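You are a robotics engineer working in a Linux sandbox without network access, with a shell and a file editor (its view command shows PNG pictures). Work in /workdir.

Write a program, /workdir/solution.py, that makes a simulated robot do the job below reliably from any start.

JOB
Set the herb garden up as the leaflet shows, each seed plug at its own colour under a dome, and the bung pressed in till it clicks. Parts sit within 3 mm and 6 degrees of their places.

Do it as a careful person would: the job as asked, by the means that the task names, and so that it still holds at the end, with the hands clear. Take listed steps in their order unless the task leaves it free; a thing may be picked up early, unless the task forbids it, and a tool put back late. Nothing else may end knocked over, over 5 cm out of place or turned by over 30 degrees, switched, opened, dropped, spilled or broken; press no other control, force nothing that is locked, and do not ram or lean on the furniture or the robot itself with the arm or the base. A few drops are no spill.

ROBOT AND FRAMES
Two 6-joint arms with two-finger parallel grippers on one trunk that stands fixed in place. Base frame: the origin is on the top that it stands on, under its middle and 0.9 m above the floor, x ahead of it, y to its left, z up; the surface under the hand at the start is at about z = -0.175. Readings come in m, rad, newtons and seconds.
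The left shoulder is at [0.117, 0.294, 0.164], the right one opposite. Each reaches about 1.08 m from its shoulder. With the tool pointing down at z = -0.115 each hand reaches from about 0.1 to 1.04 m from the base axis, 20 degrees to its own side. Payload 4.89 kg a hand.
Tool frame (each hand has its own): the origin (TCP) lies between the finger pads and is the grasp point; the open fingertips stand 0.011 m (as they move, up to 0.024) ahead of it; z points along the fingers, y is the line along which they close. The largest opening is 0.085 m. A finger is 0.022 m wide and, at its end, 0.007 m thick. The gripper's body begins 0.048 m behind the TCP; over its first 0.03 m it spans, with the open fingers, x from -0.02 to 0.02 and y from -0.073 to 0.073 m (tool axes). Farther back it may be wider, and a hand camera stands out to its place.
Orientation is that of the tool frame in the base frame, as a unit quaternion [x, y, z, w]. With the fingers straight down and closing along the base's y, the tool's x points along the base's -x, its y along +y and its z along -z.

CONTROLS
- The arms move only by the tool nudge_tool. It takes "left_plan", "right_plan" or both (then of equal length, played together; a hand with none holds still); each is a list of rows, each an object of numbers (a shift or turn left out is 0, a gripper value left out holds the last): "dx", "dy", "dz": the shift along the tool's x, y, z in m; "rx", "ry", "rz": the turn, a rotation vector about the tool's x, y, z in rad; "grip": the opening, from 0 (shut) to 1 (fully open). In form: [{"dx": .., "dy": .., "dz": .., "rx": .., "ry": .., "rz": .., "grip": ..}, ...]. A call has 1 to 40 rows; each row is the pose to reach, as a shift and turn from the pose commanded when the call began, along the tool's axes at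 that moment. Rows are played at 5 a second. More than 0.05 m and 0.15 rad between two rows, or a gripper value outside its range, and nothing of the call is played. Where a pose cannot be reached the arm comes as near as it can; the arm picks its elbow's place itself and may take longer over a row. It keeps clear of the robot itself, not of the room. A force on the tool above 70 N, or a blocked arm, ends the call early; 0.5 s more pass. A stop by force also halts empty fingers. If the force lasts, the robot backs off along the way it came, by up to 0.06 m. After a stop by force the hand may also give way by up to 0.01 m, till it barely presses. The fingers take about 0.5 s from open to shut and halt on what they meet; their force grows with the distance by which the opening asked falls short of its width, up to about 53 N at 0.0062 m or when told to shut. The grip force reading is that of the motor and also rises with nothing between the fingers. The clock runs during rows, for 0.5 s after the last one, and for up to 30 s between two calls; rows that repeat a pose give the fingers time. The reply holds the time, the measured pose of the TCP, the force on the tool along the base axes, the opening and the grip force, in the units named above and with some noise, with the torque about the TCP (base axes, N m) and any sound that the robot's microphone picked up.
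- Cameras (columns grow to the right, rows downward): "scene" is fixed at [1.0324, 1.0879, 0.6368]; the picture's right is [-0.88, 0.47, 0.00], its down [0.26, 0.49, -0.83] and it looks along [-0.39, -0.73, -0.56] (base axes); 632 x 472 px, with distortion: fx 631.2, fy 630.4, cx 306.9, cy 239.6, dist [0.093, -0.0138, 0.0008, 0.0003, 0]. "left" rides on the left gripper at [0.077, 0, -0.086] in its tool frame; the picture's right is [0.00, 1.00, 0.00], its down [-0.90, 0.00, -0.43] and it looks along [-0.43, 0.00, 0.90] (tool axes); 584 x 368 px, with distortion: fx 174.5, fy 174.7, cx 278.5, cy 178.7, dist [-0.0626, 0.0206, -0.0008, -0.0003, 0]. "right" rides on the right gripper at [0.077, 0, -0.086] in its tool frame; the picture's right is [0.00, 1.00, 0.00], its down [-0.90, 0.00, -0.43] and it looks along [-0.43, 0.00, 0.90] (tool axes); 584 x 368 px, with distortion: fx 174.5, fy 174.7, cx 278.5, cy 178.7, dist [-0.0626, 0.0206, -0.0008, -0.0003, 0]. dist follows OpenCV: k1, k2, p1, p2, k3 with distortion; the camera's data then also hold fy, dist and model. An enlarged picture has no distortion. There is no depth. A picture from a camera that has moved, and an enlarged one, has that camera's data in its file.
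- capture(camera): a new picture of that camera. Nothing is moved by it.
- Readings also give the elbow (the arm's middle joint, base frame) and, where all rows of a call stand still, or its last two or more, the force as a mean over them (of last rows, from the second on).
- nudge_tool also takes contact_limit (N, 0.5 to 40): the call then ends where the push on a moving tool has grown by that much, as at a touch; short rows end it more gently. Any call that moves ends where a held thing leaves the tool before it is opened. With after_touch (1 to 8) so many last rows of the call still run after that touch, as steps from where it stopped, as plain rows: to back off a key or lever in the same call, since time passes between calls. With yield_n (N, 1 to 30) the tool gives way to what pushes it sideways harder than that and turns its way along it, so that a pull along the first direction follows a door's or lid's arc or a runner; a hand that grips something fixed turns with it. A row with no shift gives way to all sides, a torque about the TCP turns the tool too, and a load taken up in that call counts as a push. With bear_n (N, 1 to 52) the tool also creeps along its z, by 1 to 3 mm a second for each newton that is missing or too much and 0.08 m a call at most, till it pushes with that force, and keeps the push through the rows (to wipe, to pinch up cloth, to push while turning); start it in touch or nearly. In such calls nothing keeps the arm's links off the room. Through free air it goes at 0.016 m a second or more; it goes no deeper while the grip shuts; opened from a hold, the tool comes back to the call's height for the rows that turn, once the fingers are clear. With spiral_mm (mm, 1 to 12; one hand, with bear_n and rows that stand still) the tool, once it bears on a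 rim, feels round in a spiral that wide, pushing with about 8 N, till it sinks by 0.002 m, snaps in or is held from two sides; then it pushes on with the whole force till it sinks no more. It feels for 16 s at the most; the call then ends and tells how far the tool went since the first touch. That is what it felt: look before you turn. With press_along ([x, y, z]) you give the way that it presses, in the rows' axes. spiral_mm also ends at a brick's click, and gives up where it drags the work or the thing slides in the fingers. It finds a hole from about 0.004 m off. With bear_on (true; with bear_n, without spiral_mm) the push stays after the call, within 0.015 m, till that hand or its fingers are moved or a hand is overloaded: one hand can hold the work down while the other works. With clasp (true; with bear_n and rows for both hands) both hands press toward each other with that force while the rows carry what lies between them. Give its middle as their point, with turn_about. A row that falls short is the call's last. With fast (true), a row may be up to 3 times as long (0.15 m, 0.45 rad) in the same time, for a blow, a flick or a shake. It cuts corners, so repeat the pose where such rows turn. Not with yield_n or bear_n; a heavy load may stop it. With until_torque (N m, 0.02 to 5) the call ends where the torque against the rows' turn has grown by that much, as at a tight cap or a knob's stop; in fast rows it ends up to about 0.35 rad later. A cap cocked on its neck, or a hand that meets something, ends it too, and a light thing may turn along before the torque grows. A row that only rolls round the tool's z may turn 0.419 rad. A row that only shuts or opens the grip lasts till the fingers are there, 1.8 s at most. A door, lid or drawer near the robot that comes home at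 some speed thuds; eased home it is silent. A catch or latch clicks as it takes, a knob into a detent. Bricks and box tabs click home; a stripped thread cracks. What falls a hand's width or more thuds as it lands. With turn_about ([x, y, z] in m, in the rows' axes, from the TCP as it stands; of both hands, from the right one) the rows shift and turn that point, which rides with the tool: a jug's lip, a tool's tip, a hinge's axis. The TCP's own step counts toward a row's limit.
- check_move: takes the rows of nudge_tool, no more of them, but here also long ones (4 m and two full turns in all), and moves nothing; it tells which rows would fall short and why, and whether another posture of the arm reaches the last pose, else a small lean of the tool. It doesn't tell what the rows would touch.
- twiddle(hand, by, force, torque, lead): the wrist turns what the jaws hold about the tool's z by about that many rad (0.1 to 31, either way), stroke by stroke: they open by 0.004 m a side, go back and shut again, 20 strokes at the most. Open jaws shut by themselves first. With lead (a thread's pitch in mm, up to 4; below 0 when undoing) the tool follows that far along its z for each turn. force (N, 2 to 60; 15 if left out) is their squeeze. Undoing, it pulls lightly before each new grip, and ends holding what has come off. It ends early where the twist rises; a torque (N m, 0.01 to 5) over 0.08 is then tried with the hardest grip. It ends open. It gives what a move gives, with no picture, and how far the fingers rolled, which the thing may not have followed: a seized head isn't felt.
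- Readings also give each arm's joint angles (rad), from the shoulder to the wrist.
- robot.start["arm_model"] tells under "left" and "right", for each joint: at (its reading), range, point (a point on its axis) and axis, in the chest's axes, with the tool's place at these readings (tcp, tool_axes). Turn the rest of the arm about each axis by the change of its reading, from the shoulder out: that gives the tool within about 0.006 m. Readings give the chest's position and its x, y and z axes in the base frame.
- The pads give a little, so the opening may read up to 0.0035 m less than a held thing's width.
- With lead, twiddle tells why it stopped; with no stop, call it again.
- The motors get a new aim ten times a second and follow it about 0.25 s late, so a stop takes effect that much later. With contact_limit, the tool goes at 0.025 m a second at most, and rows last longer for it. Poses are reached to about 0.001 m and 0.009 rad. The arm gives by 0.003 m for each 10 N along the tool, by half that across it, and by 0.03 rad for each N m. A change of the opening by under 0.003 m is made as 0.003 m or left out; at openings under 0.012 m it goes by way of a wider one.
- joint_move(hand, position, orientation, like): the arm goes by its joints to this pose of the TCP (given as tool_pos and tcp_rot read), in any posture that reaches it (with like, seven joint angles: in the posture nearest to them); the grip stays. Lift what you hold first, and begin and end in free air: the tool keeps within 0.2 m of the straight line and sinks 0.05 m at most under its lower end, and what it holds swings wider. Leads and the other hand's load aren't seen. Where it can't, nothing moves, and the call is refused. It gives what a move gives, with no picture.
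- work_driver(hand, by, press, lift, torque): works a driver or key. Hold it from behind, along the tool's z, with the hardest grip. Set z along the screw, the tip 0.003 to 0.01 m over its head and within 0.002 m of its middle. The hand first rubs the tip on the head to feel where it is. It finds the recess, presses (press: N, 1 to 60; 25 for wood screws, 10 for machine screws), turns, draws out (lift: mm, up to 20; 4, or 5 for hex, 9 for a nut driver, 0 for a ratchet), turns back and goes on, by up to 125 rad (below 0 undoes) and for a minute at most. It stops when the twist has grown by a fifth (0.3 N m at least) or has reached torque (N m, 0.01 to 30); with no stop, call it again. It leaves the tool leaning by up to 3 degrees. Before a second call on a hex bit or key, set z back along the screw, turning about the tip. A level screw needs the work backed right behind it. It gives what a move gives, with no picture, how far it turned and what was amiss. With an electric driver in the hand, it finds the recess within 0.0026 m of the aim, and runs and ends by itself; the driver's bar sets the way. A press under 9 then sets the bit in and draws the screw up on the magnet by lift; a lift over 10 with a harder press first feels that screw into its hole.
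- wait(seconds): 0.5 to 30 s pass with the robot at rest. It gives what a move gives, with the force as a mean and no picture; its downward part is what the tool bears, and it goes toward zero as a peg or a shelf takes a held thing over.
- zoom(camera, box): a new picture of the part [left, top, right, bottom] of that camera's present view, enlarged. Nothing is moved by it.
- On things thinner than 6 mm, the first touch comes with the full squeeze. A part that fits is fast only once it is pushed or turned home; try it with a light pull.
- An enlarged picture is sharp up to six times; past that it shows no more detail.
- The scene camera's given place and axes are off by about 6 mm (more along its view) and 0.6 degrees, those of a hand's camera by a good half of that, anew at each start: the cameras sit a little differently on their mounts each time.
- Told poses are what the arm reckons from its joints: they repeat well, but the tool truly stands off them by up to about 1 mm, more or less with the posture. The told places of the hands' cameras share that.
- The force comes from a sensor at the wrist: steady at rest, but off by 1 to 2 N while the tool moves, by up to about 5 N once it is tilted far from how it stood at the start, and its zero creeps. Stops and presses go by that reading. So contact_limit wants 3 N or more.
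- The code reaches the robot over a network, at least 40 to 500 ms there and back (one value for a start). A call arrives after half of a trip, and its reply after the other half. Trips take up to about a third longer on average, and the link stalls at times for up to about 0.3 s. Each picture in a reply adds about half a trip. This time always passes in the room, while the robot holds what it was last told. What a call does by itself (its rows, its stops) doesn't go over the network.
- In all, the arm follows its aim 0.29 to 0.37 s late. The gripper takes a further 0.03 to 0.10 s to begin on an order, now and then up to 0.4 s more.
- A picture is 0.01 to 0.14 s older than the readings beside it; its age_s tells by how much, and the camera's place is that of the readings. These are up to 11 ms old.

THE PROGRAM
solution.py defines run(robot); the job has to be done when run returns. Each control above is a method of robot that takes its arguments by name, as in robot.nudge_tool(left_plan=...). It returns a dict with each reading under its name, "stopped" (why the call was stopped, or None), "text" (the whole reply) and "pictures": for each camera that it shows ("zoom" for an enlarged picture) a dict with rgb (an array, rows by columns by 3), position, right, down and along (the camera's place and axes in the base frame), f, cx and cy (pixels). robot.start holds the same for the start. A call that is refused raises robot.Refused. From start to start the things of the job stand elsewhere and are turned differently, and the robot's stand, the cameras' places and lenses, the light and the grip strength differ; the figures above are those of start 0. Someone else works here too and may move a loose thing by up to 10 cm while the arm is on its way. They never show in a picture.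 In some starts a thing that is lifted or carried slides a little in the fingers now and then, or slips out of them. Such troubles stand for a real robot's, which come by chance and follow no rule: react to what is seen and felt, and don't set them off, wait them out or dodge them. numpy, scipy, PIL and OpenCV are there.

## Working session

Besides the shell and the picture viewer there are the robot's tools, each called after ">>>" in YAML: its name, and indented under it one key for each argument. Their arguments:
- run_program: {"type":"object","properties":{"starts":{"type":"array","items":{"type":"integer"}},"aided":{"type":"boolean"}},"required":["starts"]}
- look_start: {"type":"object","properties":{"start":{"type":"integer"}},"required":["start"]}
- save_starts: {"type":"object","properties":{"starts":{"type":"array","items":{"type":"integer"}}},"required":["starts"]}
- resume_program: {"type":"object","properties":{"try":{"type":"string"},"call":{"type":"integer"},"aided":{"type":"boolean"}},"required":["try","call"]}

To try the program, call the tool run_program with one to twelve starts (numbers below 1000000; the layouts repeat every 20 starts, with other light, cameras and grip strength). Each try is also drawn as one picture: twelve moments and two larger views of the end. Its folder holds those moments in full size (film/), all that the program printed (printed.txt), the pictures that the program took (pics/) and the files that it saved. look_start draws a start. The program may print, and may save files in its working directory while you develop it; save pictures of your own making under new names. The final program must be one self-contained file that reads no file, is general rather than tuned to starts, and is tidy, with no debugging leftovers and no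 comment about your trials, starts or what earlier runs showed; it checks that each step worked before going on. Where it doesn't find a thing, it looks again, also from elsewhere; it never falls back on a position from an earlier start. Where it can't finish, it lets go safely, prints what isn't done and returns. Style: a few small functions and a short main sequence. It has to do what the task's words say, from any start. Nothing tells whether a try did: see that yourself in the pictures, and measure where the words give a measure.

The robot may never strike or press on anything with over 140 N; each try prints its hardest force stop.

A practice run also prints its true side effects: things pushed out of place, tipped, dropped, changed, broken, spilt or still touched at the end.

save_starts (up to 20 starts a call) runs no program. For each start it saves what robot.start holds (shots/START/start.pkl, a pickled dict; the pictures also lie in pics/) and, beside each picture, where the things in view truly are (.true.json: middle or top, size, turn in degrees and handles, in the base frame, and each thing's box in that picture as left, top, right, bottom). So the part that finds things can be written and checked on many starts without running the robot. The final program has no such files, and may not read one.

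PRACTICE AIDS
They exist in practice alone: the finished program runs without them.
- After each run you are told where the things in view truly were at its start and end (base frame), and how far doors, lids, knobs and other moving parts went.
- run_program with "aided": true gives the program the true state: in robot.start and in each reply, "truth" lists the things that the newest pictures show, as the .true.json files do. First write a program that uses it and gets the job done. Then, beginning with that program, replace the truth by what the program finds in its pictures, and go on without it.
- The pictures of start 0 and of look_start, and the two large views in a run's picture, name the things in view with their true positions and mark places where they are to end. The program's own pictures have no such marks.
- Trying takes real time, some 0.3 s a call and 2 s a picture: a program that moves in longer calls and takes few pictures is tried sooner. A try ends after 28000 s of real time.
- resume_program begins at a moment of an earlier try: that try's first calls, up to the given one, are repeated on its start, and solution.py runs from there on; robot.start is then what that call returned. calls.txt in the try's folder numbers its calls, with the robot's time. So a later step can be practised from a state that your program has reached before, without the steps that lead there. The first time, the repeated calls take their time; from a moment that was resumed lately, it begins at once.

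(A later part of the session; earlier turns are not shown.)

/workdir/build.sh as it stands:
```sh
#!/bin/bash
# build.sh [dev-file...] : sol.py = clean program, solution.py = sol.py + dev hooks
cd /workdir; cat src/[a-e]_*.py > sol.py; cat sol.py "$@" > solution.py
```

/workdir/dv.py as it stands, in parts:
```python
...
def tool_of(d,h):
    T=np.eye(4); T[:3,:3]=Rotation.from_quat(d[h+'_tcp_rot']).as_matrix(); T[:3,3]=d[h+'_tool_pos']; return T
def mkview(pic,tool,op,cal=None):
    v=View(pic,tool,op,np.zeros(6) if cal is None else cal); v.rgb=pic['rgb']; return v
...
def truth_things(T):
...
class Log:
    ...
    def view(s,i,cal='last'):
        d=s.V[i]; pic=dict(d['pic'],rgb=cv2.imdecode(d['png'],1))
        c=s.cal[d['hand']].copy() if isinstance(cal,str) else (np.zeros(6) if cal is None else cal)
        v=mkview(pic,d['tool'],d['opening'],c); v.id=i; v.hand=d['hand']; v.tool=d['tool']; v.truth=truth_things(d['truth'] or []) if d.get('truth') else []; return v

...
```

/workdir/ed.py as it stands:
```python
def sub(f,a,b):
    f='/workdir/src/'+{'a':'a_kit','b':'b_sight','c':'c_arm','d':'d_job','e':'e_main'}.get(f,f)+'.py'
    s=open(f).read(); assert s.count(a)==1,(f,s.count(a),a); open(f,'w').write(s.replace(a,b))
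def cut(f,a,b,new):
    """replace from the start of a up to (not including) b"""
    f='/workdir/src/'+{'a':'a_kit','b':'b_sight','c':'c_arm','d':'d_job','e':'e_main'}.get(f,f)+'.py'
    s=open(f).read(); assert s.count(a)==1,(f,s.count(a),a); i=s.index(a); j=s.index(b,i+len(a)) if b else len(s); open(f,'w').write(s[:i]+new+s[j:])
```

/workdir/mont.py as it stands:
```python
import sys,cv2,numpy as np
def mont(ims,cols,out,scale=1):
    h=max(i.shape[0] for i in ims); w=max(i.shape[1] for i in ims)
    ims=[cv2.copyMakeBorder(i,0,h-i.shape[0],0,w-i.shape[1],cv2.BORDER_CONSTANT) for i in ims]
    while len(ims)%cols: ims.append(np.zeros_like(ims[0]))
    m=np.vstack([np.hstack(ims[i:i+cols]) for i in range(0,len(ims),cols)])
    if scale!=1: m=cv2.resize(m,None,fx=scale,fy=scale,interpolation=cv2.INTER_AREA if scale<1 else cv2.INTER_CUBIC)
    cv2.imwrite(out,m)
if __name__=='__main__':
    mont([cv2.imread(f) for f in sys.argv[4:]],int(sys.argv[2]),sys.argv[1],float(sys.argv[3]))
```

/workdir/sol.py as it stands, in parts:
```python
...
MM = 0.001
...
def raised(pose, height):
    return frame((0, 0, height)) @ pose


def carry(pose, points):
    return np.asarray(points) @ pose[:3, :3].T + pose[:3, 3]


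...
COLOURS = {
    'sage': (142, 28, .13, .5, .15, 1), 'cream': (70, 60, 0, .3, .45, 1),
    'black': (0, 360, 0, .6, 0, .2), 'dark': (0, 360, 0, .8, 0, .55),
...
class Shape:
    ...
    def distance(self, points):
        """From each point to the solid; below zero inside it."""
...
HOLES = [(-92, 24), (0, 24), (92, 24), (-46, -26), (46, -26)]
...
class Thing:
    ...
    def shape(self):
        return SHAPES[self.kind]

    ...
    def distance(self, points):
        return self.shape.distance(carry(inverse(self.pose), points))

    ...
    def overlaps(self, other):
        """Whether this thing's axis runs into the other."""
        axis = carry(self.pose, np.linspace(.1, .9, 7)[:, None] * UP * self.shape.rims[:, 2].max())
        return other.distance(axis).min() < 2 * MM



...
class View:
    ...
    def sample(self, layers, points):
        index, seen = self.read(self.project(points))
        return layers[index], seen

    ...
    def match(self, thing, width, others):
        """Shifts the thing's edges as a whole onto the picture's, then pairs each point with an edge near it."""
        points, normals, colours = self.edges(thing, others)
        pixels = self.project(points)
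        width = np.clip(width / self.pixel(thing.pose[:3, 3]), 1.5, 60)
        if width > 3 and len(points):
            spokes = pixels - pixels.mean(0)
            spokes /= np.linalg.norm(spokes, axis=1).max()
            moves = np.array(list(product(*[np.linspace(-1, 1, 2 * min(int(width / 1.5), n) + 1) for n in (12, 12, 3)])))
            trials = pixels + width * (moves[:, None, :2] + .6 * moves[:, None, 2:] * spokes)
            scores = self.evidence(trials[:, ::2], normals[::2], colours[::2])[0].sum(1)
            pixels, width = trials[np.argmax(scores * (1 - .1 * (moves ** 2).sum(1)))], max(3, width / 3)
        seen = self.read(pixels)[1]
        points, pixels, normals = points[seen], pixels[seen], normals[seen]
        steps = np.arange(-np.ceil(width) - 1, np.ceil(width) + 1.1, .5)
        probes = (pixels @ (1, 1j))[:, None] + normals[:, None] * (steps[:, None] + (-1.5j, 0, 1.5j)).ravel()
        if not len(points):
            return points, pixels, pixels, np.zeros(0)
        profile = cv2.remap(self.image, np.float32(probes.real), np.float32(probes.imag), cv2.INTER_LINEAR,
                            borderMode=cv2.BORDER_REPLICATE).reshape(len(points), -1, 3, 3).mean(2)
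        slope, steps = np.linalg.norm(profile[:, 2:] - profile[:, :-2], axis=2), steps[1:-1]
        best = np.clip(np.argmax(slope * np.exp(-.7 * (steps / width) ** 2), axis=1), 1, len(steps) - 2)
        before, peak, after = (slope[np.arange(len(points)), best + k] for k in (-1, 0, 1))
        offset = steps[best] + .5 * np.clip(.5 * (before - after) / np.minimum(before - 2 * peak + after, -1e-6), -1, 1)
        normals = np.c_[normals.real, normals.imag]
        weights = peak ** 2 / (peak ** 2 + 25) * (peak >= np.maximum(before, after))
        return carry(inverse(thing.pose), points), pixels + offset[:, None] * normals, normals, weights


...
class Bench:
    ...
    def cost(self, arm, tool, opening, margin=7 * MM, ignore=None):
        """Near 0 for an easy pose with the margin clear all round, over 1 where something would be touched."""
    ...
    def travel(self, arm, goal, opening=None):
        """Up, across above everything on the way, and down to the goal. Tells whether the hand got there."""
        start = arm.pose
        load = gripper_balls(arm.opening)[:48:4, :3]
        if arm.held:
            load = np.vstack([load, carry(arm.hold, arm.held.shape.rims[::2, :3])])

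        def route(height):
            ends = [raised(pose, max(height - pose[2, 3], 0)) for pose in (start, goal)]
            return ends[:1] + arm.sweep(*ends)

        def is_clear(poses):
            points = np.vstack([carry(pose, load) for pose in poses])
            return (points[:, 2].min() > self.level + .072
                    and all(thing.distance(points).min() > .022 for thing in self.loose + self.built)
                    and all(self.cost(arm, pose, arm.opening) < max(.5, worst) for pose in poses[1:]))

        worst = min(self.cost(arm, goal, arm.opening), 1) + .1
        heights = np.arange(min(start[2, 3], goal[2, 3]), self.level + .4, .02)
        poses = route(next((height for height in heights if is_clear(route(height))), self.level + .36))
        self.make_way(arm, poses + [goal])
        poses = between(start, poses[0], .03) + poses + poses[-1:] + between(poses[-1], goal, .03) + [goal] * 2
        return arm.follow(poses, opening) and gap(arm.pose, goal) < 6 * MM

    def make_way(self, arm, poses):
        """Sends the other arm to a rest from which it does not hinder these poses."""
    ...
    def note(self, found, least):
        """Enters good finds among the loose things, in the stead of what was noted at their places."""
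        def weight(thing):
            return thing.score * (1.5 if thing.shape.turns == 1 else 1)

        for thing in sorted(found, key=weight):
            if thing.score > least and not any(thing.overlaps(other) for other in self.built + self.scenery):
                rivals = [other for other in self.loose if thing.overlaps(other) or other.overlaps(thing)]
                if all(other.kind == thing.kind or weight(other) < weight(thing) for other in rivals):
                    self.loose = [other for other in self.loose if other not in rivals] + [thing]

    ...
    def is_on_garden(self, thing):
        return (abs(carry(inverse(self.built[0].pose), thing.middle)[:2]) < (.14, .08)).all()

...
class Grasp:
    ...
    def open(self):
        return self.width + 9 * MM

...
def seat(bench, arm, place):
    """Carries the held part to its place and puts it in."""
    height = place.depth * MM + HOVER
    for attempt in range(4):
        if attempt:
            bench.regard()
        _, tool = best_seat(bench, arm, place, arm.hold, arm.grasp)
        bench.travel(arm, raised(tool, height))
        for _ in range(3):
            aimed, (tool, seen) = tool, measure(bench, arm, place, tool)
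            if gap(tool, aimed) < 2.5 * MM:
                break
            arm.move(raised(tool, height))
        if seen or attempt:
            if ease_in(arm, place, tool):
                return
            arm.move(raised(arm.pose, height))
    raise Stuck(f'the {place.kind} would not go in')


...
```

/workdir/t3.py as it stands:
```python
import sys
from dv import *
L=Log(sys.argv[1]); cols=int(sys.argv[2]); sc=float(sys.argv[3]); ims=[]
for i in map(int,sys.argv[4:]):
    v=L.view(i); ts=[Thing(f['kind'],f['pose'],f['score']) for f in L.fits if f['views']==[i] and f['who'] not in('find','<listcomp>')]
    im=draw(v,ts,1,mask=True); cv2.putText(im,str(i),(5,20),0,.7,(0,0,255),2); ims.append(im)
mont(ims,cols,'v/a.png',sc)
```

View /workdir/v/a.png

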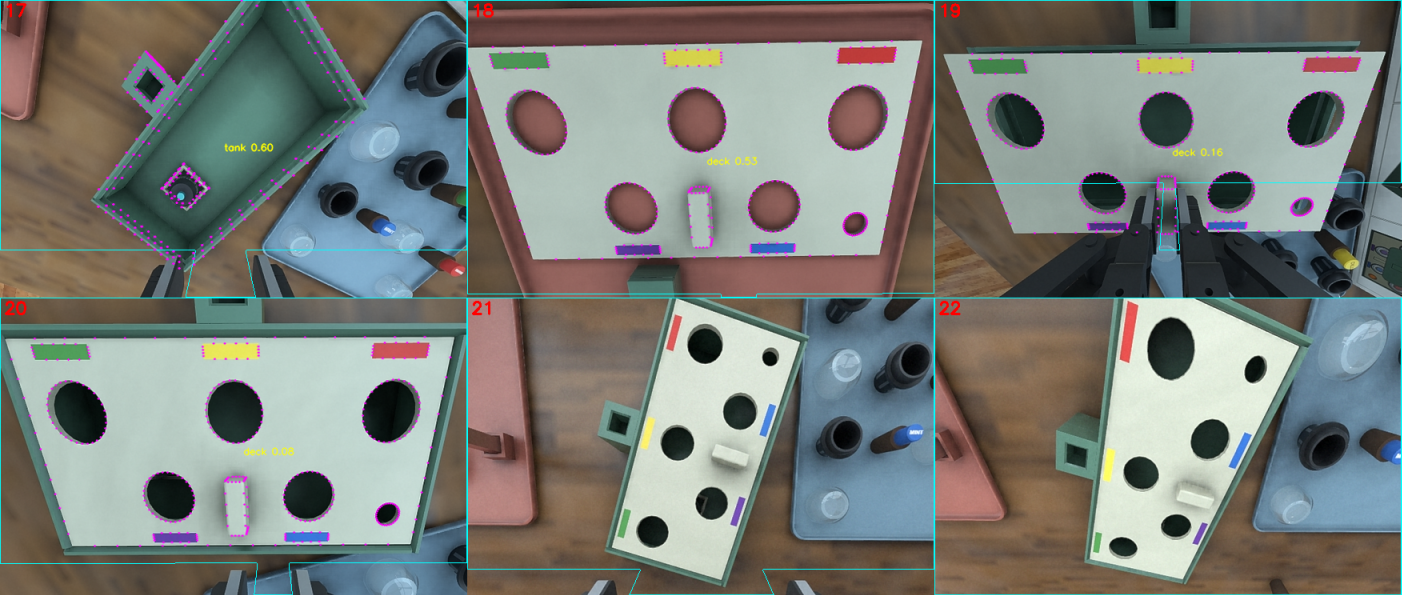

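```bash
cd /workdir && cat > t9.py <<'E'
from dv import *
L=Log('010_start4')
for i in (18,19,20,21):
    v=L.view(i); f=[f for f in L.fits if f['kind']=='deck' and f['views']==[i]]
    pose=f[0]['pose'] if f else [f for f in L.fits if f['kind']=='deck' and f['views']==[20]][0]['pose']
    P=carry(pose,np.array([[-46,24,6],[46,24,6],[-90,-20,6]])*MM); print(i,v.sample(v.hsv,P)[0].round(2).tolist(), v.sample(v.rgb,P)[0].tolist())
for n in range(20):
    s=pickle.load(open(f'shots/{n}/start.pkl','rb')); out=[]
    for h in('left','right'):
        p=s['pictures'][h]; rgb=np.asarray(p['rgb']).astype(float); H,W=rgb.shape[:2]
        v=mkview(p,tool_of(s,h),s[h+'_opening'])
        # finger pixels
        pts=np.array([(x,sd*y,z) for sd in(-1,1) for x in (11,) for y in (47,50) for z in np.arange(-20,0,2)])*MM
        c,_=v.sample(rgb,carry(tool_of(s,h),pts)); m=c.mean(0); out.append('%s r/g %.2f b/g %.2f g %3.0f | mean %s'%(h,m[0]/m[1],m[2]/m[1],m[1],rgb.mean((0,1)).round()))
    print(n,*out)
E
python3 t9.py
```

```text
18 [[151.52999877929688, 0.09000000357627869, 0.7599999904632568], [151.52999877929688, 0.09000000357627869, 0.7699999809265137], [154.41000366210938, 0.09000000357627869, 0.7699999809265137]] [[176, 193, 185], [180, 197, 190], [177, 194, 187]]
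19 [[157.17999267578125, 0.10000000149011612, 0.6600000262260437], [159.42999267578125, 0.10000000149011612, 0.7099999785423279], [155.58999633789062, 0.10000000149011612, 0.6399999856948853]] [[152, 167, 162], [166, 183, 177], [146, 163, 156]]
20 [[155.6699981689453, 0.10000000149011612, 0.8100000023841858], [158.63999938964844, 0.10000000149011612, 0.8500000238418579], [154.16000366210938, 0.09000000357627869, 0.7900000214576721]] [[187, 208, 200], [196, 216, 209], [183, 202, 194]]
21 [[100.91999816894531, 0.07000000029802322, 0.8700000047683716], [103.95999908447266, 0.05000000074505806, 0.8899999856948853], [92.73999786376953, 0.07999999821186066, 0.8500000238418579]] [[212, 221, 206], [218, 228, 215], [210, 219, 201]]
0 left r/g 0.97 b/g 0.98 g 146 | mean [128. 119. 106.] right r/g 0.97 b/g 1.00 g 127 | mean [91. 85. 77.]
1 left r/g 0.98 b/g 0.99 g 148 | mean [118. 103.  88.] right r/g 0.95 b/g 1.00 g 186 | mean [130. 124. 111.]
2 left r/g 1.04 b/g 0.98 g 130 | mean [128. 105.  89.] right r/g 1.02 b/g 0.97 g 138 | mean [136. 122. 106.]
3 left r/g 0.93 b/g 1.03 g 150 | mean [110. 102.  93.] right r/g 0.97 b/g 1.03 g 130 | mean [112. 104.  95.]
4 left r/g 0.93 b/g 1.04 g 103 | mean [111. 100.  90.] right r/g 0.89 b/g 1.07 g 114 | mean [112. 113. 108.]
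5 left r/g 0.97 b/g 0.99 g  81 | mean [113.  99.  87.] right r/g 1.01 b/g 0.97 g 105 | mean [115. 104.  91.]
6 left r/g 1.04 b/g 0.88 g  86 | mean [129. 109.  87.] right r/g 1.08 b/g 0.88 g  83 | mean [131. 118.  98.]
7 left r/g 1.01 b/g 0.90 g  77 | mean [101.  91.  76.] right r/g 1.10 b/g 0.90 g 120 | mean [118. 104.  89.]
8 left r/g 1.15 b/g 0.87 g  64 | mean [123. 102.  86.] right r/g 1.02 b/g 0.96 g  75 | mean [97. 87. 77.]
9 left r/g 1.05 b/g 0.94 g 116 | mean [127. 109.  89.] right r/g 0.99 b/g 0.99 g 144 | mean [125. 114. 101.]
10 left r/g 1.04 b/g 0.94 g  80 | mean [121. 103.  88.] right r/g 1.03 b/g 0.93 g  82 | mean [114. 107.  96.]
11 left r/g 1.02 b/g 0.97 g 105 | mean [141. 133. 119.] right r/g 1.00 b/g 0.97 g 112 | mean [146. 134. 115.]
12 left r/g 1.01 b/g 0.98 g  93 | mean [111.  94.  81.] right r/g 1.06 b/g 0.95 g  61 | mean [98. 87. 78.]
13 left r/g 0.94 b/g 0.99 g 119 | mean [117. 109.  97.] right r/g 1.00 b/g 0.97 g 203 | mean [141. 124. 106.]
14 left r/g 1.02 b/g 0.96 g  98 | mean [128. 114. 100.] right r/g 0.98 b/g 1.00 g 140 | mean [134. 122. 109.]
15 left r/g 0.97 b/g 0.96 g 109 | mean [142. 128. 108.] right r/g 0.99 b/g 0.96 g 150 | mean [129. 118. 101.]
16 left r/g 1.09 b/g 0.89 g  83 | mean [117. 101.  84.] right r/g 1.17 b/g 0.81 g  83 | mean [107.  95.  79.]
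17 left r/g 1.04 b/g 0.93 g  86 | mean [128. 111.  96.] right r/g 1.22 b/g 0.82 g 108 | mean [126. 115. 102.]
18 left r/g 0.96 b/g 0.99 g 110 | mean [115. 106.  94.] right r/g 1.15 b/g 0.86 g 124 | mean [118. 107.  95.]
19 left r/g 1.04 b/g 0.99 g  59 | mean [126. 109.  96.] right r/g 1.01 b/g 1.01 g 102 | mean [96. 85. 77.]
```

```bash
cd /workdir && cat > t9.py <<'E'
from dv import *
for n in range(20):
    s=pickle.load(open(f'shots/{n}/start.pkl','rb')); out=[]
    TT=truth_things(json.load(open(f'/workdir/shots/{n}/pics/000_scene.true.json'))['things']); tank=[t for t in TT if t.kind=='tank'][0]
    for h in('left','right'):
        p=s['pictures'][h]
        v=mkview(p,tool_of(s,h),s[h+'_opening'])
        pts=np.array([(x,y,40) for x in np.arange(-10,100,10) for y in np.arange(-30,31,10)])*MM
        c,seen=v.sample(v.hsv,carry(tank.pose,pts)); c=c[seen]
        if len(c)>10: out.append('%s h%s s%s v%s'%(h,np.percentile(c[:,0],(15,85)).round(),np.percentile(c[:,1],(15,85)).round(2),np.percentile(c[:,2],(15,85)).round(2)))
    print(n,*out)
E
python3 t9.py; grep -n "leaflet\|SEEK\|!!" runs/010_start3/dev.txt | head -30; tail -5 runs/010_start3/dev.txt
```

```text
0 left h[146. 148.] s[0.3  0.32] v[0.39 0.51] right h[143. 146.] s[0.26 0.29] v[0.29 0.38]
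1 left h[137. 140.] s[0.25 0.27] v[0.37 0.49] right h[146. 147.] s[0.27 0.29] v[0.45 0.58]
2 left h[129. 133.] s[0.2  0.24] v[0.39 0.49] right h[138. 140.] s[0.24 0.26] v[0.43 0.55]
3 left h[150. 152.] s[0.33 0.37] v[0.24 0.41] right h[147. 151.] s[0.25 0.27] v[0.36 0.49]
4 left h[156. 158.] s[0.31 0.33] v[0.36 0.49] right h[166. 167.] s[0.33 0.34] v[0.42 0.58]
5 left h[142. 145.] s[0.31 0.37] v[0.17 0.31] right h[129. 135.] s[0.22 0.25] v[0.29 0.39]
6 left h[123. 129.] s[0.27 0.3 ] v[0.24 0.44] right h[125. 129.] s[0.22 0.24] v[0.51 0.6 ]
7 left h[137. 140.] s[0.31 0.35] v[0.19 0.3 ] right h[121. 127.] s[0.19 0.22] v[0.36 0.42]
8 right h[141. 143.] s[0.23 0.25] v[0.3  0.38]
9 left h[128. 131.] s[0.22 0.28] v[0.31 0.56] right h[141. 144.] s[0.19 0.23] v[0.5  0.65]
10 left h[131. 134.] s[0.24 0.26] v[0.29 0.38] right h[145. 149.] s[0.26 0.28] v[0.35 0.44]
11 left h[135. 137.] s[0.23 0.25] v[0.49 0.61]
12 left h[139. 142.] s[0.27 0.3 ] v[0.2 0.4] right h[139. 141.] s[0.22 0.24] v[0.31 0.42]
13 left h[145. 146.] s[0.3  0.33] v[0.3  0.45] right h[133. 136.] s[0.21 0.24] v[0.46 0.57]
14 left h[144. 146.] s[0.26 0.27] v[0.42 0.52] right h[145. 147.] s[0.24 0.27] v[0.5  0.61]
15 left h[138. 139.] s[0.27 0.3 ] v[0.39 0.6 ] right h[133. 135.] s[0.24 0.26] v[0.46 0.57]
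16 left h[126. 129.] s[0.25 0.27] v[0.21 0.33] right h[120. 124.] s[0.21 0.23] v[0.3  0.36]
17 right h[136. 138.] s[0.2  0.22] v[0.37 0.43]
18 left h[146. 147.] s[0.28 0.3 ] v[0.31 0.45] right h[145. 148.] s[0.24 0.26] v[0.32 0.5 ]
19 left h[151. 154.] s[0.27 0.29] v[0.36 0.46] right h[147. 149.] s[0.22 0.24] v[0.32 0.37]
3:  fit survey leaflet [0, 1, 2, 3, 4, 5] (350.2 251.4 -178.9) y90 t59.3 s0.58 moved [1.0 0.7 1.2] [-0.0 1.0 0.4] 
21:  loose leaflet (350.2 251.4 -178.9) y90 t59.3 0.58
  File "solution.py", line 285, in read
    return (v, u), self.clear[v, u] & (inside == pixels).all(-1)
                   ~~~~~~~~~~^^^^^^
IndexError: index -9223372036854775808 is out of bounds for axis 0 with size 372
```

```bash
cd /workdir && python3 - <<'E'
from ed import *
sub('a',"'sage': (142, 28, .13, .5, .15, 1), 'cream': (70, 60, 0, .3, .45, 1),","'sage': (142, 38, .12, .5, .15, 1), 'cream': (0, 360, 0, .28, .45, 1),")
sub('b',"spokes /= np.linalg.norm(spokes, axis=1).max()","spokes /= np.linalg.norm(spokes, axis=1).max() + 1")
sub('d',"""            if thing.score > least and not any(thing.overlaps(other) for other in self.built + self.scenery):""",
"""            if thing.score > least and not self.is_on_garden(thing) and not any(map(thing.overlaps, self.scenery)):""")
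cut('d',"        def is_clear(poses):","        self.make_way(arm, poses + [goal])",'''        def is_clear(poses, limit):
            points = np.vstack([carry(pose, load) for pose in poses])
            return (points[:, 2].min() > self.level + .072
                    and all(thing.distance(points).min() > .022 for thing in self.loose + self.built)
                    and all(self.cost(arm, pose, arm.opening) < limit for pose in poses[1:]))

        heights = np.arange(min(start[2, 3], goal[2, 3]), self.level + .42, .02)
        limits = (max(min(self.cost(arm, goal, arm.opening), .9) + .1, .5), 1)
        poses = next((route(height) for limit, height in product(limits, heights) if is_clear(route(height), limit)), None)
        if poses is None:
            return False
''')
sub('e',"""        bench.travel(arm, raised(tool, height))
        for _ in range(3):""","""        if not bench.travel(arm, raised(tool, height)):
            continue
        for _ in range(3):""")
E
cat > short.py <<'E'

_steps = steps
def steps(bench):
    for place in _steps(bench):
        hole = place
        while hole.kind not in ('cup', 'deck', 'tank'): hole = hole.host
        if place.kind == 'pump' or (hole.kind == 'cup' and tuple(hole.offset[:2]) not in (HOLES[1], HOLES[4])): continue
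        yield place
E
./build.sh dev.py short.py && python3 -c "import solution" && grep -n "def travel" -A32 sol.py | head -50
```

```text
706:    def travel(self, arm, goal, opening=None):
707-        """Up, across above everything on the way, and down to the goal. Tells whether the hand got there."""
708-        start = arm.pose
709-        load = gripper_balls(arm.opening)[:48:4, :3]
710-        if arm.held:
711-            load = np.vstack([load, carry(arm.hold, arm.held.shape.rims[::2, :3])])
712-
713-        def route(height):
714-            ends = [raised(pose, max(height - pose[2, 3], 0)) for pose in (start, goal)]
715-            return ends[:1] + arm.sweep(*ends)
716-
717-        def is_clear(poses, limit):
718-            points = np.vstack([carry(pose, load) for pose in poses])
719-            return (points[:, 2].min() > self.level + .072
720-                    and all(thing.distance(points).min() > .022 for thing in self.loose + self.built)
721-                    and all(self.cost(arm, pose, arm.opening) < limit for pose in poses[1:]))
722-
723-        heights = np.arange(min(start[2, 3], goal[2, 3]), self.level + .42, .02)
724-        limits = (max(min(self.cost(arm, goal, arm.opening), .9) + .1, .5), 1)
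725-        poses = next((route(height) for limit, height in product(limits, heights) if is_clear(route(height), limit)), None)
726-        if poses is None:
727-            return False
728-        self.make_way(arm, poses + [goal])
729-        poses = between(start, poses[0], .03) + poses + poses[-1:] + between(poses[-1], goal, .03) + [goal] * 2
730-        return arm.follow(poses, opening) and gap(arm.pose, goal) < 6 * MM
731-
732-    def make_way(self, arm, poses):
733-        """Sends the other arm to a rest from which it does not hinder these poses."""
734-        other = self.other(arm)
735-        needed = np.vstack([posture[0] for posture in (arm.balls(pose, .085) for pose in poses) if posture] or [[9] * 4])
736-        rest, _ = max(other.rests, key=lambda rest: min(apart(needed, rest[1]), .08) - .01 * gap(rest[0], other.pose))
737-        if gap(other.pose, rest) > .02:
738-            top = raised(other.pose, max(rest[2, 3] - other.pose[2, 3], 0))
```

>>> run_program:
  starts: [0,4]
  aided: true

```text
start 0: the program ran to its end; ended at 495 s after 217 calls; force stops 0; side effects: hg bung is still touched; hg cup1 does not stay where it was left; hg deck does not stay where it was left; hg dill does not stay where it was left; hg dome0 does not stay where it was left; picture: runs/011_start0/film.png
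truly, at the start (base frame, m): herb garden tank middle [0.534, 0.047, -0.14], turned 63.0 degrees; little water pump middle [0.637, -0.155, -0.149], turned 90.0 degrees; planting deck middle [0.435, -0.255, -0.158], turned 90.0 degrees; black net cup middle [0.404, 0.259, -0.15], turned 90.0 degrees; basil seed plug middle [0.478, 0.387, -0.144], turned 90.0 degrees; clear sprouting dome middle [0.404, 0.451, -0.154], turned 90.0 degrees; black net cup middle [0.404, 0.387, -0.15], turned 90.0 degrees; chive seed plug middle [0.794, 0.311, -0.148], turned 115.0 degrees; clear sprouting dome middle [0.478, 0.259, -0.154], turned 90.0 degrees; black net cup middle [0.478, 0.323, -0.15], turned 90.0 degrees; dill seed plug middle [0.404, 0.323, -0.144], turned 90.0 degrees; clear sprouting dome middle [0.552, 0.387, -0.154], turned 90.0 degrees; black net cup middle [0.478, 0.451, -0.15], turned 90.0 degrees; mint seed plug middle [0.602, 0.333, -0.144], turned 104.0 degrees; clear sprouting dome middle [0.626, 0.259, -0.154], turned 90.0 degrees; black net cup middle [0.552, 0.259, -0.15], turned 90.0 degrees
truly, at the end (base frame, m): herb garden tank middle [0.534, 0.047, -0.14], turned 63.0 degrees; little water pump middle [0.637, -0.155, -0.149], turned 90.0 degrees; planting deck middle [0.39, -0.37, 0.203], turned 41.0 degrees; black net cup middle [0.404, 0.259, -0.15], turned 90.0 degrees; basil seed plug middle [0.478, 0.387, -0.144], turned 90.0 degrees; clear sprouting dome middle [0.375, -0.352, 0.216], turned 16.0 degrees; black net cup middle [0.373, -0.351, 0.187], turned 25.0 degrees; chive seed plug middle [0.794, 0.311, -0.148], turned 115.0 degrees; clear sprouting dome middle [0.478, 0.259, -0.154], turned 90.0 degrees; black net cup middle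 [0.478, 0.323, -0.15], turned 90.0 degrees; dill seed plug middle [0.373, -0.35, 0.197], turned 42.0 degrees; clear sprouting dome middle [0.552, 0.387, -0.154], turned 90.0 degrees; black net cup middle [0.441, -0.359, 0.185], turned 23.0 degrees; mint seed plug middle [0.442, -0.358, 0.195], turned 56.0 degrees; clear sprouting dome middle [0.442, -0.358, 0.214], turned -10.0 degrees; black net cup middle [0.552, 0.259, -0.15], turned 90.0 degrees
Not done: the garden was lost from sight
real 774 s cpu 114 s

start 4: the program ran to its end; ended at 1760 s after 585 calls; force stops 0; side effects: hg bung is still touched; picture: runs/011_start4/film.png
truly, at the start (base frame, m): herb garden tank middle [0.569, 0.087, -0.14], turned 163.0 degrees; little water pump middle [0.621, -0.141, -0.149], turned 90.0 degrees; planting deck middle [0.419, -0.241, -0.158], turned 90.0 degrees; black net cup middle [0.404, 0.259, -0.15], turned 90.0 degrees; basil seed plug middle [0.478, 0.387, -0.144], turned 90.0 degrees; clear sprouting dome middle [0.404, 0.451, -0.154], turned 90.0 degrees; black net cup middle [0.404, 0.387, -0.15], turned 90.0 degrees; chive seed plug middle [0.782, 0.292, -0.148], turned -6.0 degrees; clear sprouting dome middle [0.478, 0.259, -0.154], turned 90.0 degrees; black net cup middle [0.478, 0.323, -0.15], turned 90.0 degrees; dill seed plug middle [0.404, 0.323, -0.144], turned 90.0 degrees; clear sprouting dome middle [0.552, 0.387, -0.154], turned 90.0 degrees; black net cup middle [0.478, 0.451, -0.15], turned 90.0 degrees; mint seed plug middle [0.552, 0.323, -0.144], turned 90.0 degrees; clear sprouting dome middle [0.626, 0.259, -0.154], turned 90.0 degrees; black net cup middle [0.552, 0.259, -0.15], turned 90.0 degrees
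truly, at the end (base frame, m): herb garden tank middle [0.568, 0.088, -0.14], turned 164.0 degrees; little water pump middle [0.621, -0.141, -0.149], turned 90.0 degrees; planting deck middle [0.572, 0.105, -0.1], turned 164.0 degrees; black net cup middle [0.404, 0.259, -0.15], turned 90.0 degrees; basil seed plug middle [0.478, 0.387, -0.144], turned 90.0 degrees; clear sprouting dome middle [0.565, 0.084, -0.087], turned -1.0 degrees; black net cup middle [0.565, 0.083, -0.116], turned 57.0 degrees; chive seed plug middle [0.782, 0.292, -0.148], turned -6.0 degrees; clear sprouting dome middle [0.534, 0.143, -0.087], turned 119.0 degrees; black net cup middle [0.478, 0.323, -0.15], turned 90.0 degrees; dill seed plug middle [0.565, 0.083, -0.106], turned -31.0 degrees; clear sprouting dome middle [0.552, 0.387, -0.154], turned 90.0 degrees; black net cup middle [0.535, 0.143, -0.116], turned 44.0 degrees; mint seed plug middle [0.534, 0.143, -0.106], turned 74.0 degrees; clear sprouting dome middle [0.626, 0.259, -0.154], turned 90.0 degrees; black net cup middle [0.552, 0.259, -0.15], turned 90.0 degrees
Not done: the bung would not go in
real 2637 s cpu 353 s
```

```bash
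cd /workdir; sed -n '/== dome/,$p' runs/011_start0/dev.txt | cut -c1-230 | head -80; echo ------; sed -n '/== bung/,$p' runs/011_start4/dev.txt | grep -v "fit seek" | cut -c1-230 | tail -50
```

```text
== dome (0, 0, 33) cpu 91 call 141
  plan cost 0.01 left (404.4 450.1 -171.3) y0 t0.0 tool [404.4 450.1 -144.1] y30 l0 of 4 
  fit inspect dome [31] (403.4 450.8 -171.5) y0 t0.0 s0.61 moved [-1.0 0.7 -0.2] [0.0 0.0 0.0] 
  #149 t344 left contact_limit=4 [403.6 450.8 -143.6] F [0.0 -0.4 0.4] open 52.4 0.0  
  #150 t346 left  [403.7 450.8 -143.4] F [-0.1 -0.9 3.5] open 42.3 23.5  
  fit measure dome [32] (530.5 48.6 -58.9) y-56 t0.8 s0.35 moved [3.1 -1.3 -4.4] [0.3 -0.5 -0.0] 
  fit track deck [32] (549.6 39.5 -112.6) y64 t0.0 s0.76/0.91 moved [0.3 0.8 0.0] [0.0 0.0 -0.0] 
  fit measure cup [32] (527.8 50.4 -136.6) y-41 t0.0 s0.72 moved [-0.1 0.0 0.0] [0.0 0.0 0.0] 
  fit measure dome [33] (527.6 50.0 -55.0) y-56 t0.6 s0.37 moved [-0.0 -0.1 -0.8] [-0.3 0.4 0.0] 
  fit track deck [33] (549.3 39.5 -112.6) y64 t0.0 s0.75/0.91 moved [-0.3 -0.0 0.0] [0.0 0.0 -0.0] 
  fit measure cup [33] (527.5 50.4 -136.6) y-41 t0.0 s0.70 moved [-0.0 0.0 0.0] [0.0 0.0 -0.0] 
  #159 t363 left contact_limit=5 [525.1 51.2 -70.9] F [-0.4 -0.3 0.7] open 42.3 23.5 touch 
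  eased dome True off [0.5 -0.4 -0.7]
  #160 t365 left  [524.1 51.3 -70.8] F [0.1 -0.5 0.2] open 53.6 0.1  
  fit track deck [34] (549.4 39.5 -112.6) y64 t0.0 s0.79/0.91 moved [0.1 0.0 0.0] [0.0 0.0 0.1] 
  fit sits_right dome [34] (526.7 50.4 -104.4) y-56 t1.0 s0.74 moved [-0.8 0.0 -0.8] [-0.9 -0.4 0.0] 
  fit sits_right dome [34] (526.7 51.0 -103.6) y-56 t0.0 s0.73 moved [-0.0 0.6 0.0] [0.0 0.0 -0.0] 
  sits dome True in tank (0.6 25.2 71.0) y-120 t0.0
== dome (0, 0, 33) cpu 95 call 163
  plan cost 0.01 left (551.7 385.9 -171.5) y0 t0.0 tool [551.7 385.9 -144.3] y15 l0 of 3 
  fit inspect dome [35] (551.4 386.9 -171.8) y0 t0.0 s0.61 moved [-0.3 1.0 -0.3] [0.0 0.0 0.0] 
  plan cost 0.05 left (625.6 260.4 -171.6) y0 t0.0 tool [625.6 260.4 -144.4] y-0 l0 of 3 
  fit inspect dome [36] (625.4 259.2 -171.6) y0 t0.0 s0.66 moved [-0.2 -1.2 0.0] [0.0 0.0 0.0] 
  #172 t390 left contact_limit=4 [625.5 259.4 -143.5] F [-0.3 -0.6 0.5] open 53.6 0.1  
  #173 t393 left  [625.7 259.5 -143.1] F [-1.1 -0.3 3.1] open 42.8 22.7  
  fit measure dome [37] (593.3 67.3 -60.1) y-71 t0.9 s0.39 moved [1.0 -2.2 -3.9] [-0.0 -1.0 0.0] 
  fit track deck [37] (549.3 38.3 -112.6) y64 t0.0 s0.62/0.86 moved [-0.1 -1.2 0.0] [0.0 0.0 -0.0] 
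  fit measure cup [37] (592.9 69.1 -136.6) y-56 t0.0 s0.73 moved [-0.1 0.1 0.0] [0.0 0.0 -0.0] 
  fit measure dome [38] (593.1 69.0 -55.0) y-71 t0.5 s0.43 moved [0.1 -0.2 -0.6] [0.0 0.4 -0.0] 
  fit track deck [38] (549.6 38.4 -112.6) y64 t0.0 s0.63/0.86 moved [0.3 0.1 0.0] [0.0 0.0 0.0] 
  fit measure cup [38] (593.1 69.2 -136.6) y-56 t0.0 s0.71 moved [-0.0 0.1 0.0] [0.0 0.0 -0.0] 
  #181 t407 left contact_limit=5 [592.5 70.3 -74.4] F [-0.7 -0.8 0.5] open 42.3 21.6  
  eased dome True off [0.2 -0.8 -3.8]
  #182 t409 left  [592.5 70.4 -74.4] F [-0.5 -0.9 0.9] open 52.9 0.0  
  fit track deck [39] (549.2 38.6 -112.6) y64 t0.0 s0.68/0.84 moved [-0.4 0.2 0.0] [0.0 0.0 -0.2] 
  fit sits_right dome [39] (592.6 70.8 -104.1) y-71 t0.5 s0.79 moved [-0.2 1.5 -0.5] [0.1 -0.5 -0.0] 
  fit sits_right dome [39] (592.5 71.1 -103.6) y-71 t0.0 s0.79 moved [-0.1 0.4 0.0] [0.0 0.0 -0.0] 
  sits dome True in tank (48.6 -24.6 71.0) y-135 t0.0
== bung (100, -38, -1) cpu 101 call 185
  plan cost 0.39 right (712.7 -253.3 -174.2) y0 t0.0 tool [709.3 -253.3 -138.5] y-0 l-10 of 1 
  fit inspect bung [40] (711.4 -254.1 -173.7) y0 t0.0 s0.66 moved [-1.4 -0.8 0.5] [0.0 0.0 0.0] 
  #195 t443 right contact_limit=4 [706.9 -254.0 -138.1] F [0.9 0.6 0.2] open 31.3 0.0  
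  #196 t445 right  [707.2 -254.1 -137.6] F [-0.1 0.8 0.5] open 21.6 51.7  
  fit measure bung [41] (627.0 111.5 -82.9) y33 t0.6 s0.14 moved [-0.0 0.1 -1.3] [-0.1 0.3 -0.0] 
  fit track deck [41] (549.9 38.4 -112.6) y64 t0.0 s0.66/0.87 moved [0.7 -0.2 0.0] [0.0 0.0 0.3] 
  #203 t457 right contact_limit=5 [624.0 110.2 -70.1] F [1.0 1.0 0.0] open 21.6 52.0 touch 
  #204 t463 right bear_n=10 spiral_mm=3 [622.3 107.5 -71.7] F [2.3 1.8 0.4] open 21.6 51.4 it sank and bears again, or is held from two sides !! {'the right tool went since the first touch': [-0.0017, -0.0024, -0.0014]}
  #205 t466 right bear_n=15 [622.7 107.7 -72.6] F [-3.0 -2.1 14.5] open 21.6 51.7  
  #206 t469 right bear_n=30 [623.2 108.2 -76.0] F [-4.6 -4.3 29.0] open 21.6 51.8  !! {'heard': 'snap'}
  #207 t472 right bear_n=50 [624.1 108.7 -76.1] F [-10.8 -8.5 50.7] open 21.6 51.9  
  eased bung False off [-0.1 -0.8 1.4]
  fit regard deck [42] (562.3 28.7 -112.6) y-111 t0.0 s0.08 moved [1.6 1.4 0.0] [0.0 0.0 -0.1] 
  fit regard deck [42] (544.3 38.0 -112.6) y64 t0.0 s0.12 moved [0.9 -1.0 0.0] [0.0 0.0 0.2] 
  fit regard deck [42] (545.5 38.0 -112.6) y66 t0.0 s0.16 moved [1.4 0.3 0.0] [0.0 0.0 -0.3] 
  fit regard deck [42] (478.7 178.0 -112.6) y-118 t0.0 s0.12 moved [0.1 2.5 0.0] [0.0 0.0 -0.2] 
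  fit regard deck [43] (457.2 255.9 -112.6) y-137 t0.0 s0.10 moved [-1.4 -1.4 0.0] [0.0 0.0 0.2] 
  fit regard deck [43] (489.8 286.8 -112.6) y43 t0.0 s0.12 moved [-0.4 0.1 0.0] [0.0 0.0 -0.1] 
  fit regard deck [43] (426.3 223.1 -112.6) y44 t0.0 s0.08 moved [0.2 -3.9 0.0] [0.0 0.0 -0.2] 
  fit regard deck [43] (459.5 277.3 -112.6) y-42 t0.0 s0.11 moved [-2.3 2.2 0.0] [0.0 0.0 0.3] 
  fit regard deck [44] (457.5 283.4 -112.6) y-41 t0.0 s0.14 moved [-0.6 0.0 0.0] [0.0 0.0 -0.4] 
  fit regard deck [44] (422.4 225.5 -112.6) y40 t0.0 s0.09 moved [0.3 0.4 0.0] [0.0 0.0 0.3] 
  fit regard deck [44] (490.3 294.6 -112.6) y45 t0.0 s0.09 moved [0.3 -0.0 0.0] [0.0 0.0 0.0] 
  fit regard deck [44] (529.5 213.4 -112.6) y-43 t0.0 s0.07 moved [0.0 0.3 0.0] [0.0 0.0 -0.1] 
------
  SEEK bung [780.0 150.0 -174.5] [143, 144] False 
  SEEK bung [440.0 -100.0 -174.5] [145, 146] False 
  SEEK bung [780.0 -100.0 -174.5] [147, 148] False 
  SEEK bung [610.0 400.0 -174.5] [149, 150] False 
  SEEK bung [270.0 150.0 -174.5] [151, 152] False 
  SEEK bung [440.0 400.0 -174.5] [153, 154] False 
  SEEK bung [780.0 400.0 -174.5] [155, 156] False 
  SEEK bung [270.0 -100.0 -174.5] [157, 158] False 
  SEEK bung [270.0 400.0 -174.5] [159, 160] False 
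  SEEK bung [610.0 -350.0 -174.5] [161, 162] True ('(686.2 -366.2 -175.1) y0 t0.9', np.float64(0.62))
  plan cost 4.39 right (686.2 -366.2 -175.1) y0 t0.9 tool [679.2 -367.5 -138.4] y15 l-20 of 1 
  fit inspect bung [163] (686.5 -366.1 -174.6) y0 t0.9 s0.67 moved [0.3 0.1 0.4] [-0.0 -0.0 0.0] 
  #520 t1572 right contact_limit=4 [679.3 -366.9 -137.8] F [2.9 1.1 1.5] open 31.4 0.1  
  #521 t1574 right  [679.2 -366.9 -137.7] F [2.8 0.4 1.7] open 22.1 55.9  
  fit measure bung [164] (493.8 170.3 -83.4) y-17 t1.6 s0.35 moved [5.0 0.6 -3.4] [0.6 -1.7 0.0] 
  fit track deck [164] (573.6 104.6 -112.5) y163 t0.0 s0.65/0.85 moved [0.5 0.7 0.0] [0.0 0.0 -0.0] 
  fit measure bung [165] (490.2 169.7 -82.3) y-17 t0.4 s0.35 moved [0.9 0.1 -0.9] [0.1 -0.0 0.0] 
  fit track deck [165] (573.8 104.7 -112.5) y163 t0.0 s0.64/0.85 moved [0.2 0.1 0.0] [0.0 0.0 0.0] 
  #530 t1594 right contact_limit=5 [478.0 170.4 -69.5] F [2.3 0.5 1.7] open 22.1 56.8 touch 
  #531 t1597 right bear_n=15 [478.0 170.6 -69.6] F [1.8 -1.2 13.9] open 22.1 56.0  
  #532 t1600 right bear_n=30 [480.3 170.4 -70.6] F [3.2 -5.1 28.8] open 22.1 55.7  
  #533 t1604 right bear_n=50 [484.3 170.3 -75.3] F [9.2 -14.0 50.0] open 22.1 56.5  
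  eased bung False off [6.9 0.4 -3.4]
  fit regard deck [166] (572.2 104.8 -112.5) y164 t0.0 s0.80 moved [0.1 -0.1 0.0] [0.0 0.0 -0.0] 
  fit regard tank [166] (572.7 104.1 -174.5) y164 t0.0 s0.82 moved [0.1 -0.4 0.0] [0.0 0.0 0.1] 
  fit measure bung [167] (486.8 169.2 -84.5) y-16 t2.1 s0.06 moved [0.0 0.1 -2.3] [-0.5 2.0 0.0] 
  fit track deck [167] (572.5 105.6 -112.5) y164 t0.0 s0.65/0.86 moved [0.3 0.8 0.0] [0.0 0.0 0.1] 
  #547 t1645 right contact_limit=5 [475.9 170.3 -71.1] F [2.9 0.6 1.7] open 22.1 56.8 touch 
  #548 t1648 right bear_n=15 [476.1 170.6 -71.1] F [0.4 -2.8 14.2] open 22.1 56.5  
  #549 t1652 right bear_n=30 [477.9 171.2 -71.9] F [2.8 -4.0 28.6] open 22.1 56.4  
  #550 t1655 right bear_n=50 [482.3 170.3 -80.2] F [10.7 -12.7 50.3] open 21.5 54.7  
  eased bung False off [6.7 0.3 -8.3]
  fit regard deck [168] (571.8 105.0 -112.5) y164 t0.0 s0.79 moved [0.1 -0.0 0.0] [0.0 0.0 -0.0] 
  fit regard tank [168] (572.4 104.3 -174.5) y164 t0.0 s0.83 moved [0.1 -0.0 0.0] [0.0 0.0 0.0] 
  fit measure bung [169] (491.0 168.6 -78.2) y-16 t4.0 s0.07 moved [3.1 -0.4 3.5] [0.9 -3.7 0.0] 
  fit track deck [169] (572.7 106.0 -112.5) y164 t0.0 s0.64/0.84 moved [0.9 1.0 0.0] [0.0 0.0 0.2] 
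  #564 t1696 right contact_limit=5 [475.7 170.4 -76.0] F [2.6 0.5 1.5] open 21.5 54.3  
  #565 t1700 right bear_n=15 [477.4 170.4 -80.2] F [4.1 -2.6 14.3] open 21.5 54.3  
  #566 t1703 right bear_n=30 [477.4 170.4 -80.3] F [0.1 -8.6 31.9] open 21.5 54.7  
  #567 t1707 right bear_n=50 [477.4 170.5 -80.4] F [-2.0 -12.3 50.5] open 21.5 54.8  
  eased bung False off [1.9 0.5 -8.5]
  fit regard deck [170] (571.9 105.2 -112.5) y164 t0.0 s0.79 moved [0.1 -0.0 0.0] [0.0 0.0 0.0] 
  fit regard tank [170] (572.5 104.4 -174.5) y164 t0.0 s0.82 moved [-0.0 -0.1 0.0] [0.0 0.0 0.0] 
  fit measure bung [171] (489.6 168.8 -77.8) y-16 t5.3 s0.09 moved [3.0 0.1 3.9] [1.5 -5.1 0.1] 
  fit track deck [171] (572.5 106.2 -112.5) y164 t0.0 s0.63/0.84 moved [0.5 1.0 0.0] [0.0 0.0 0.1] 
  #581 t1748 right contact_limit=5 [475.7 171.0 -76.0] F [2.7 0.9 1.8] open 21.5 54.2  
  #582 t1751 right bear_n=15 [475.3 170.7 -78.5] F [0.9 -2.4 13.2] open 21.5 54.6  
  #583 t1755 right bear_n=30 [475.8 170.8 -78.9] F [-1.5 -7.2 29.3] open 21.5 54.8  
  #584 t1758 right bear_n=50 [476.8 170.8 -80.3] F [-2.8 -14.1 49.5] open 21.5 54.4  
  eased bung False off [1.5 0.5 -8.4]
```

View /workdir/runs/011_start0/film.png

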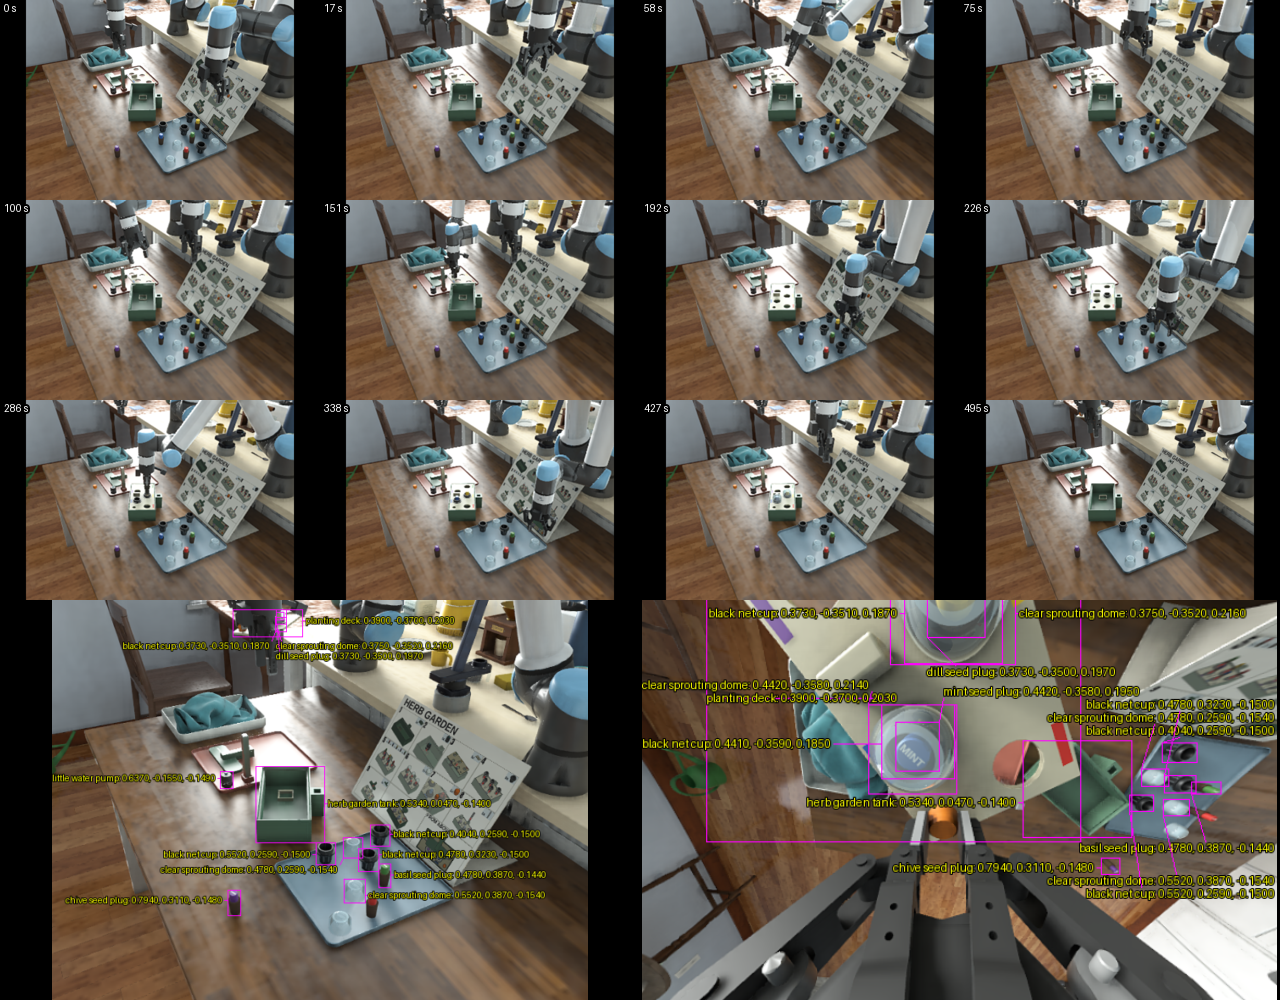

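```bash
cd /workdir && python3 t3.py 011_start0 3 0.8 31 32 33 34 40 41 && cp v/a.png v/b.png; python3 t3.py 011_start4 3 0.8 161 162 163 164 165 167;  sed -n '/== bung/,$p' runs/011_start4/dev.txt | grep -v "fit seek" | cut -c1-200 | head -20; grep loose runs/011_start4/dev.txt
```

```text
== bung (100, -38, -1) cpu 102 call 194
  plan cost 0.60 right (681.7 -362.6 -174.2) y0 t0.0 tool [678.3 -362.6 -138.5] y-0 l-10 of 1 
  fit inspect bung [43] (686.4 -365.8 -174.5) y0 t0.0 s0.16 moved [4.6 -3.2 -0.3] [0.0 0.0 0.0] 
  plan cost 0.43 right (685.6 -365.8 -172.8) y0 t0.0 tool [687.3 -362.8 -137.1] y-120 l-10 of 1 
  fit inspect bung [45] (686.3 -366.2 -174.5) y0 t0.0 s0.28 moved [0.7 -0.4 -1.7] [0.0 0.0 0.0] 
  SEEK bung [685.6 -365.8 -161.8] [47, 48] False 
  SEEK bung [610.0 150.0 -174.5] [73, 74] False 
  SEEK bung [440.0 150.0 -174.5] [75, 76] False 
  SEEK bung [610.0 -100.0 -174.5] [77, 78] False 
  SEEK bung [780.0 150.0 -174.5] [79, 80] False 
  SEEK bung [440.0 -100.0 -174.5] [81, 82] False 
  SEEK bung [780.0 -100.0 -174.5] [83, 84] False 
  SEEK bung [610.0 400.0 -174.5] [85, 86] False 
  SEEK bung [270.0 150.0 -174.5] [87, 88] False 
  SEEK bung [440.0 400.0 -174.5] [89, 90] False 
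  SEEK bung [780.0 400.0 -174.5] [91, 92] False 
  SEEK bung [270.0 -100.0 -174.5] [93, 94] False 
  SEEK bung [270.0 400.0 -174.5] [95, 96] False 
  SEEK bung [610.0 -350.0 -174.5] [97, 98] True ('(686.2 -366.0 -175.1) y0 t0.3', np.float64(0.55))
  plan cost 0.45 right (686.2 -366.0 -175.1) y0 t0.3 tool [686.9 -369.1 -139.4] y105 l-9 of 1 
```

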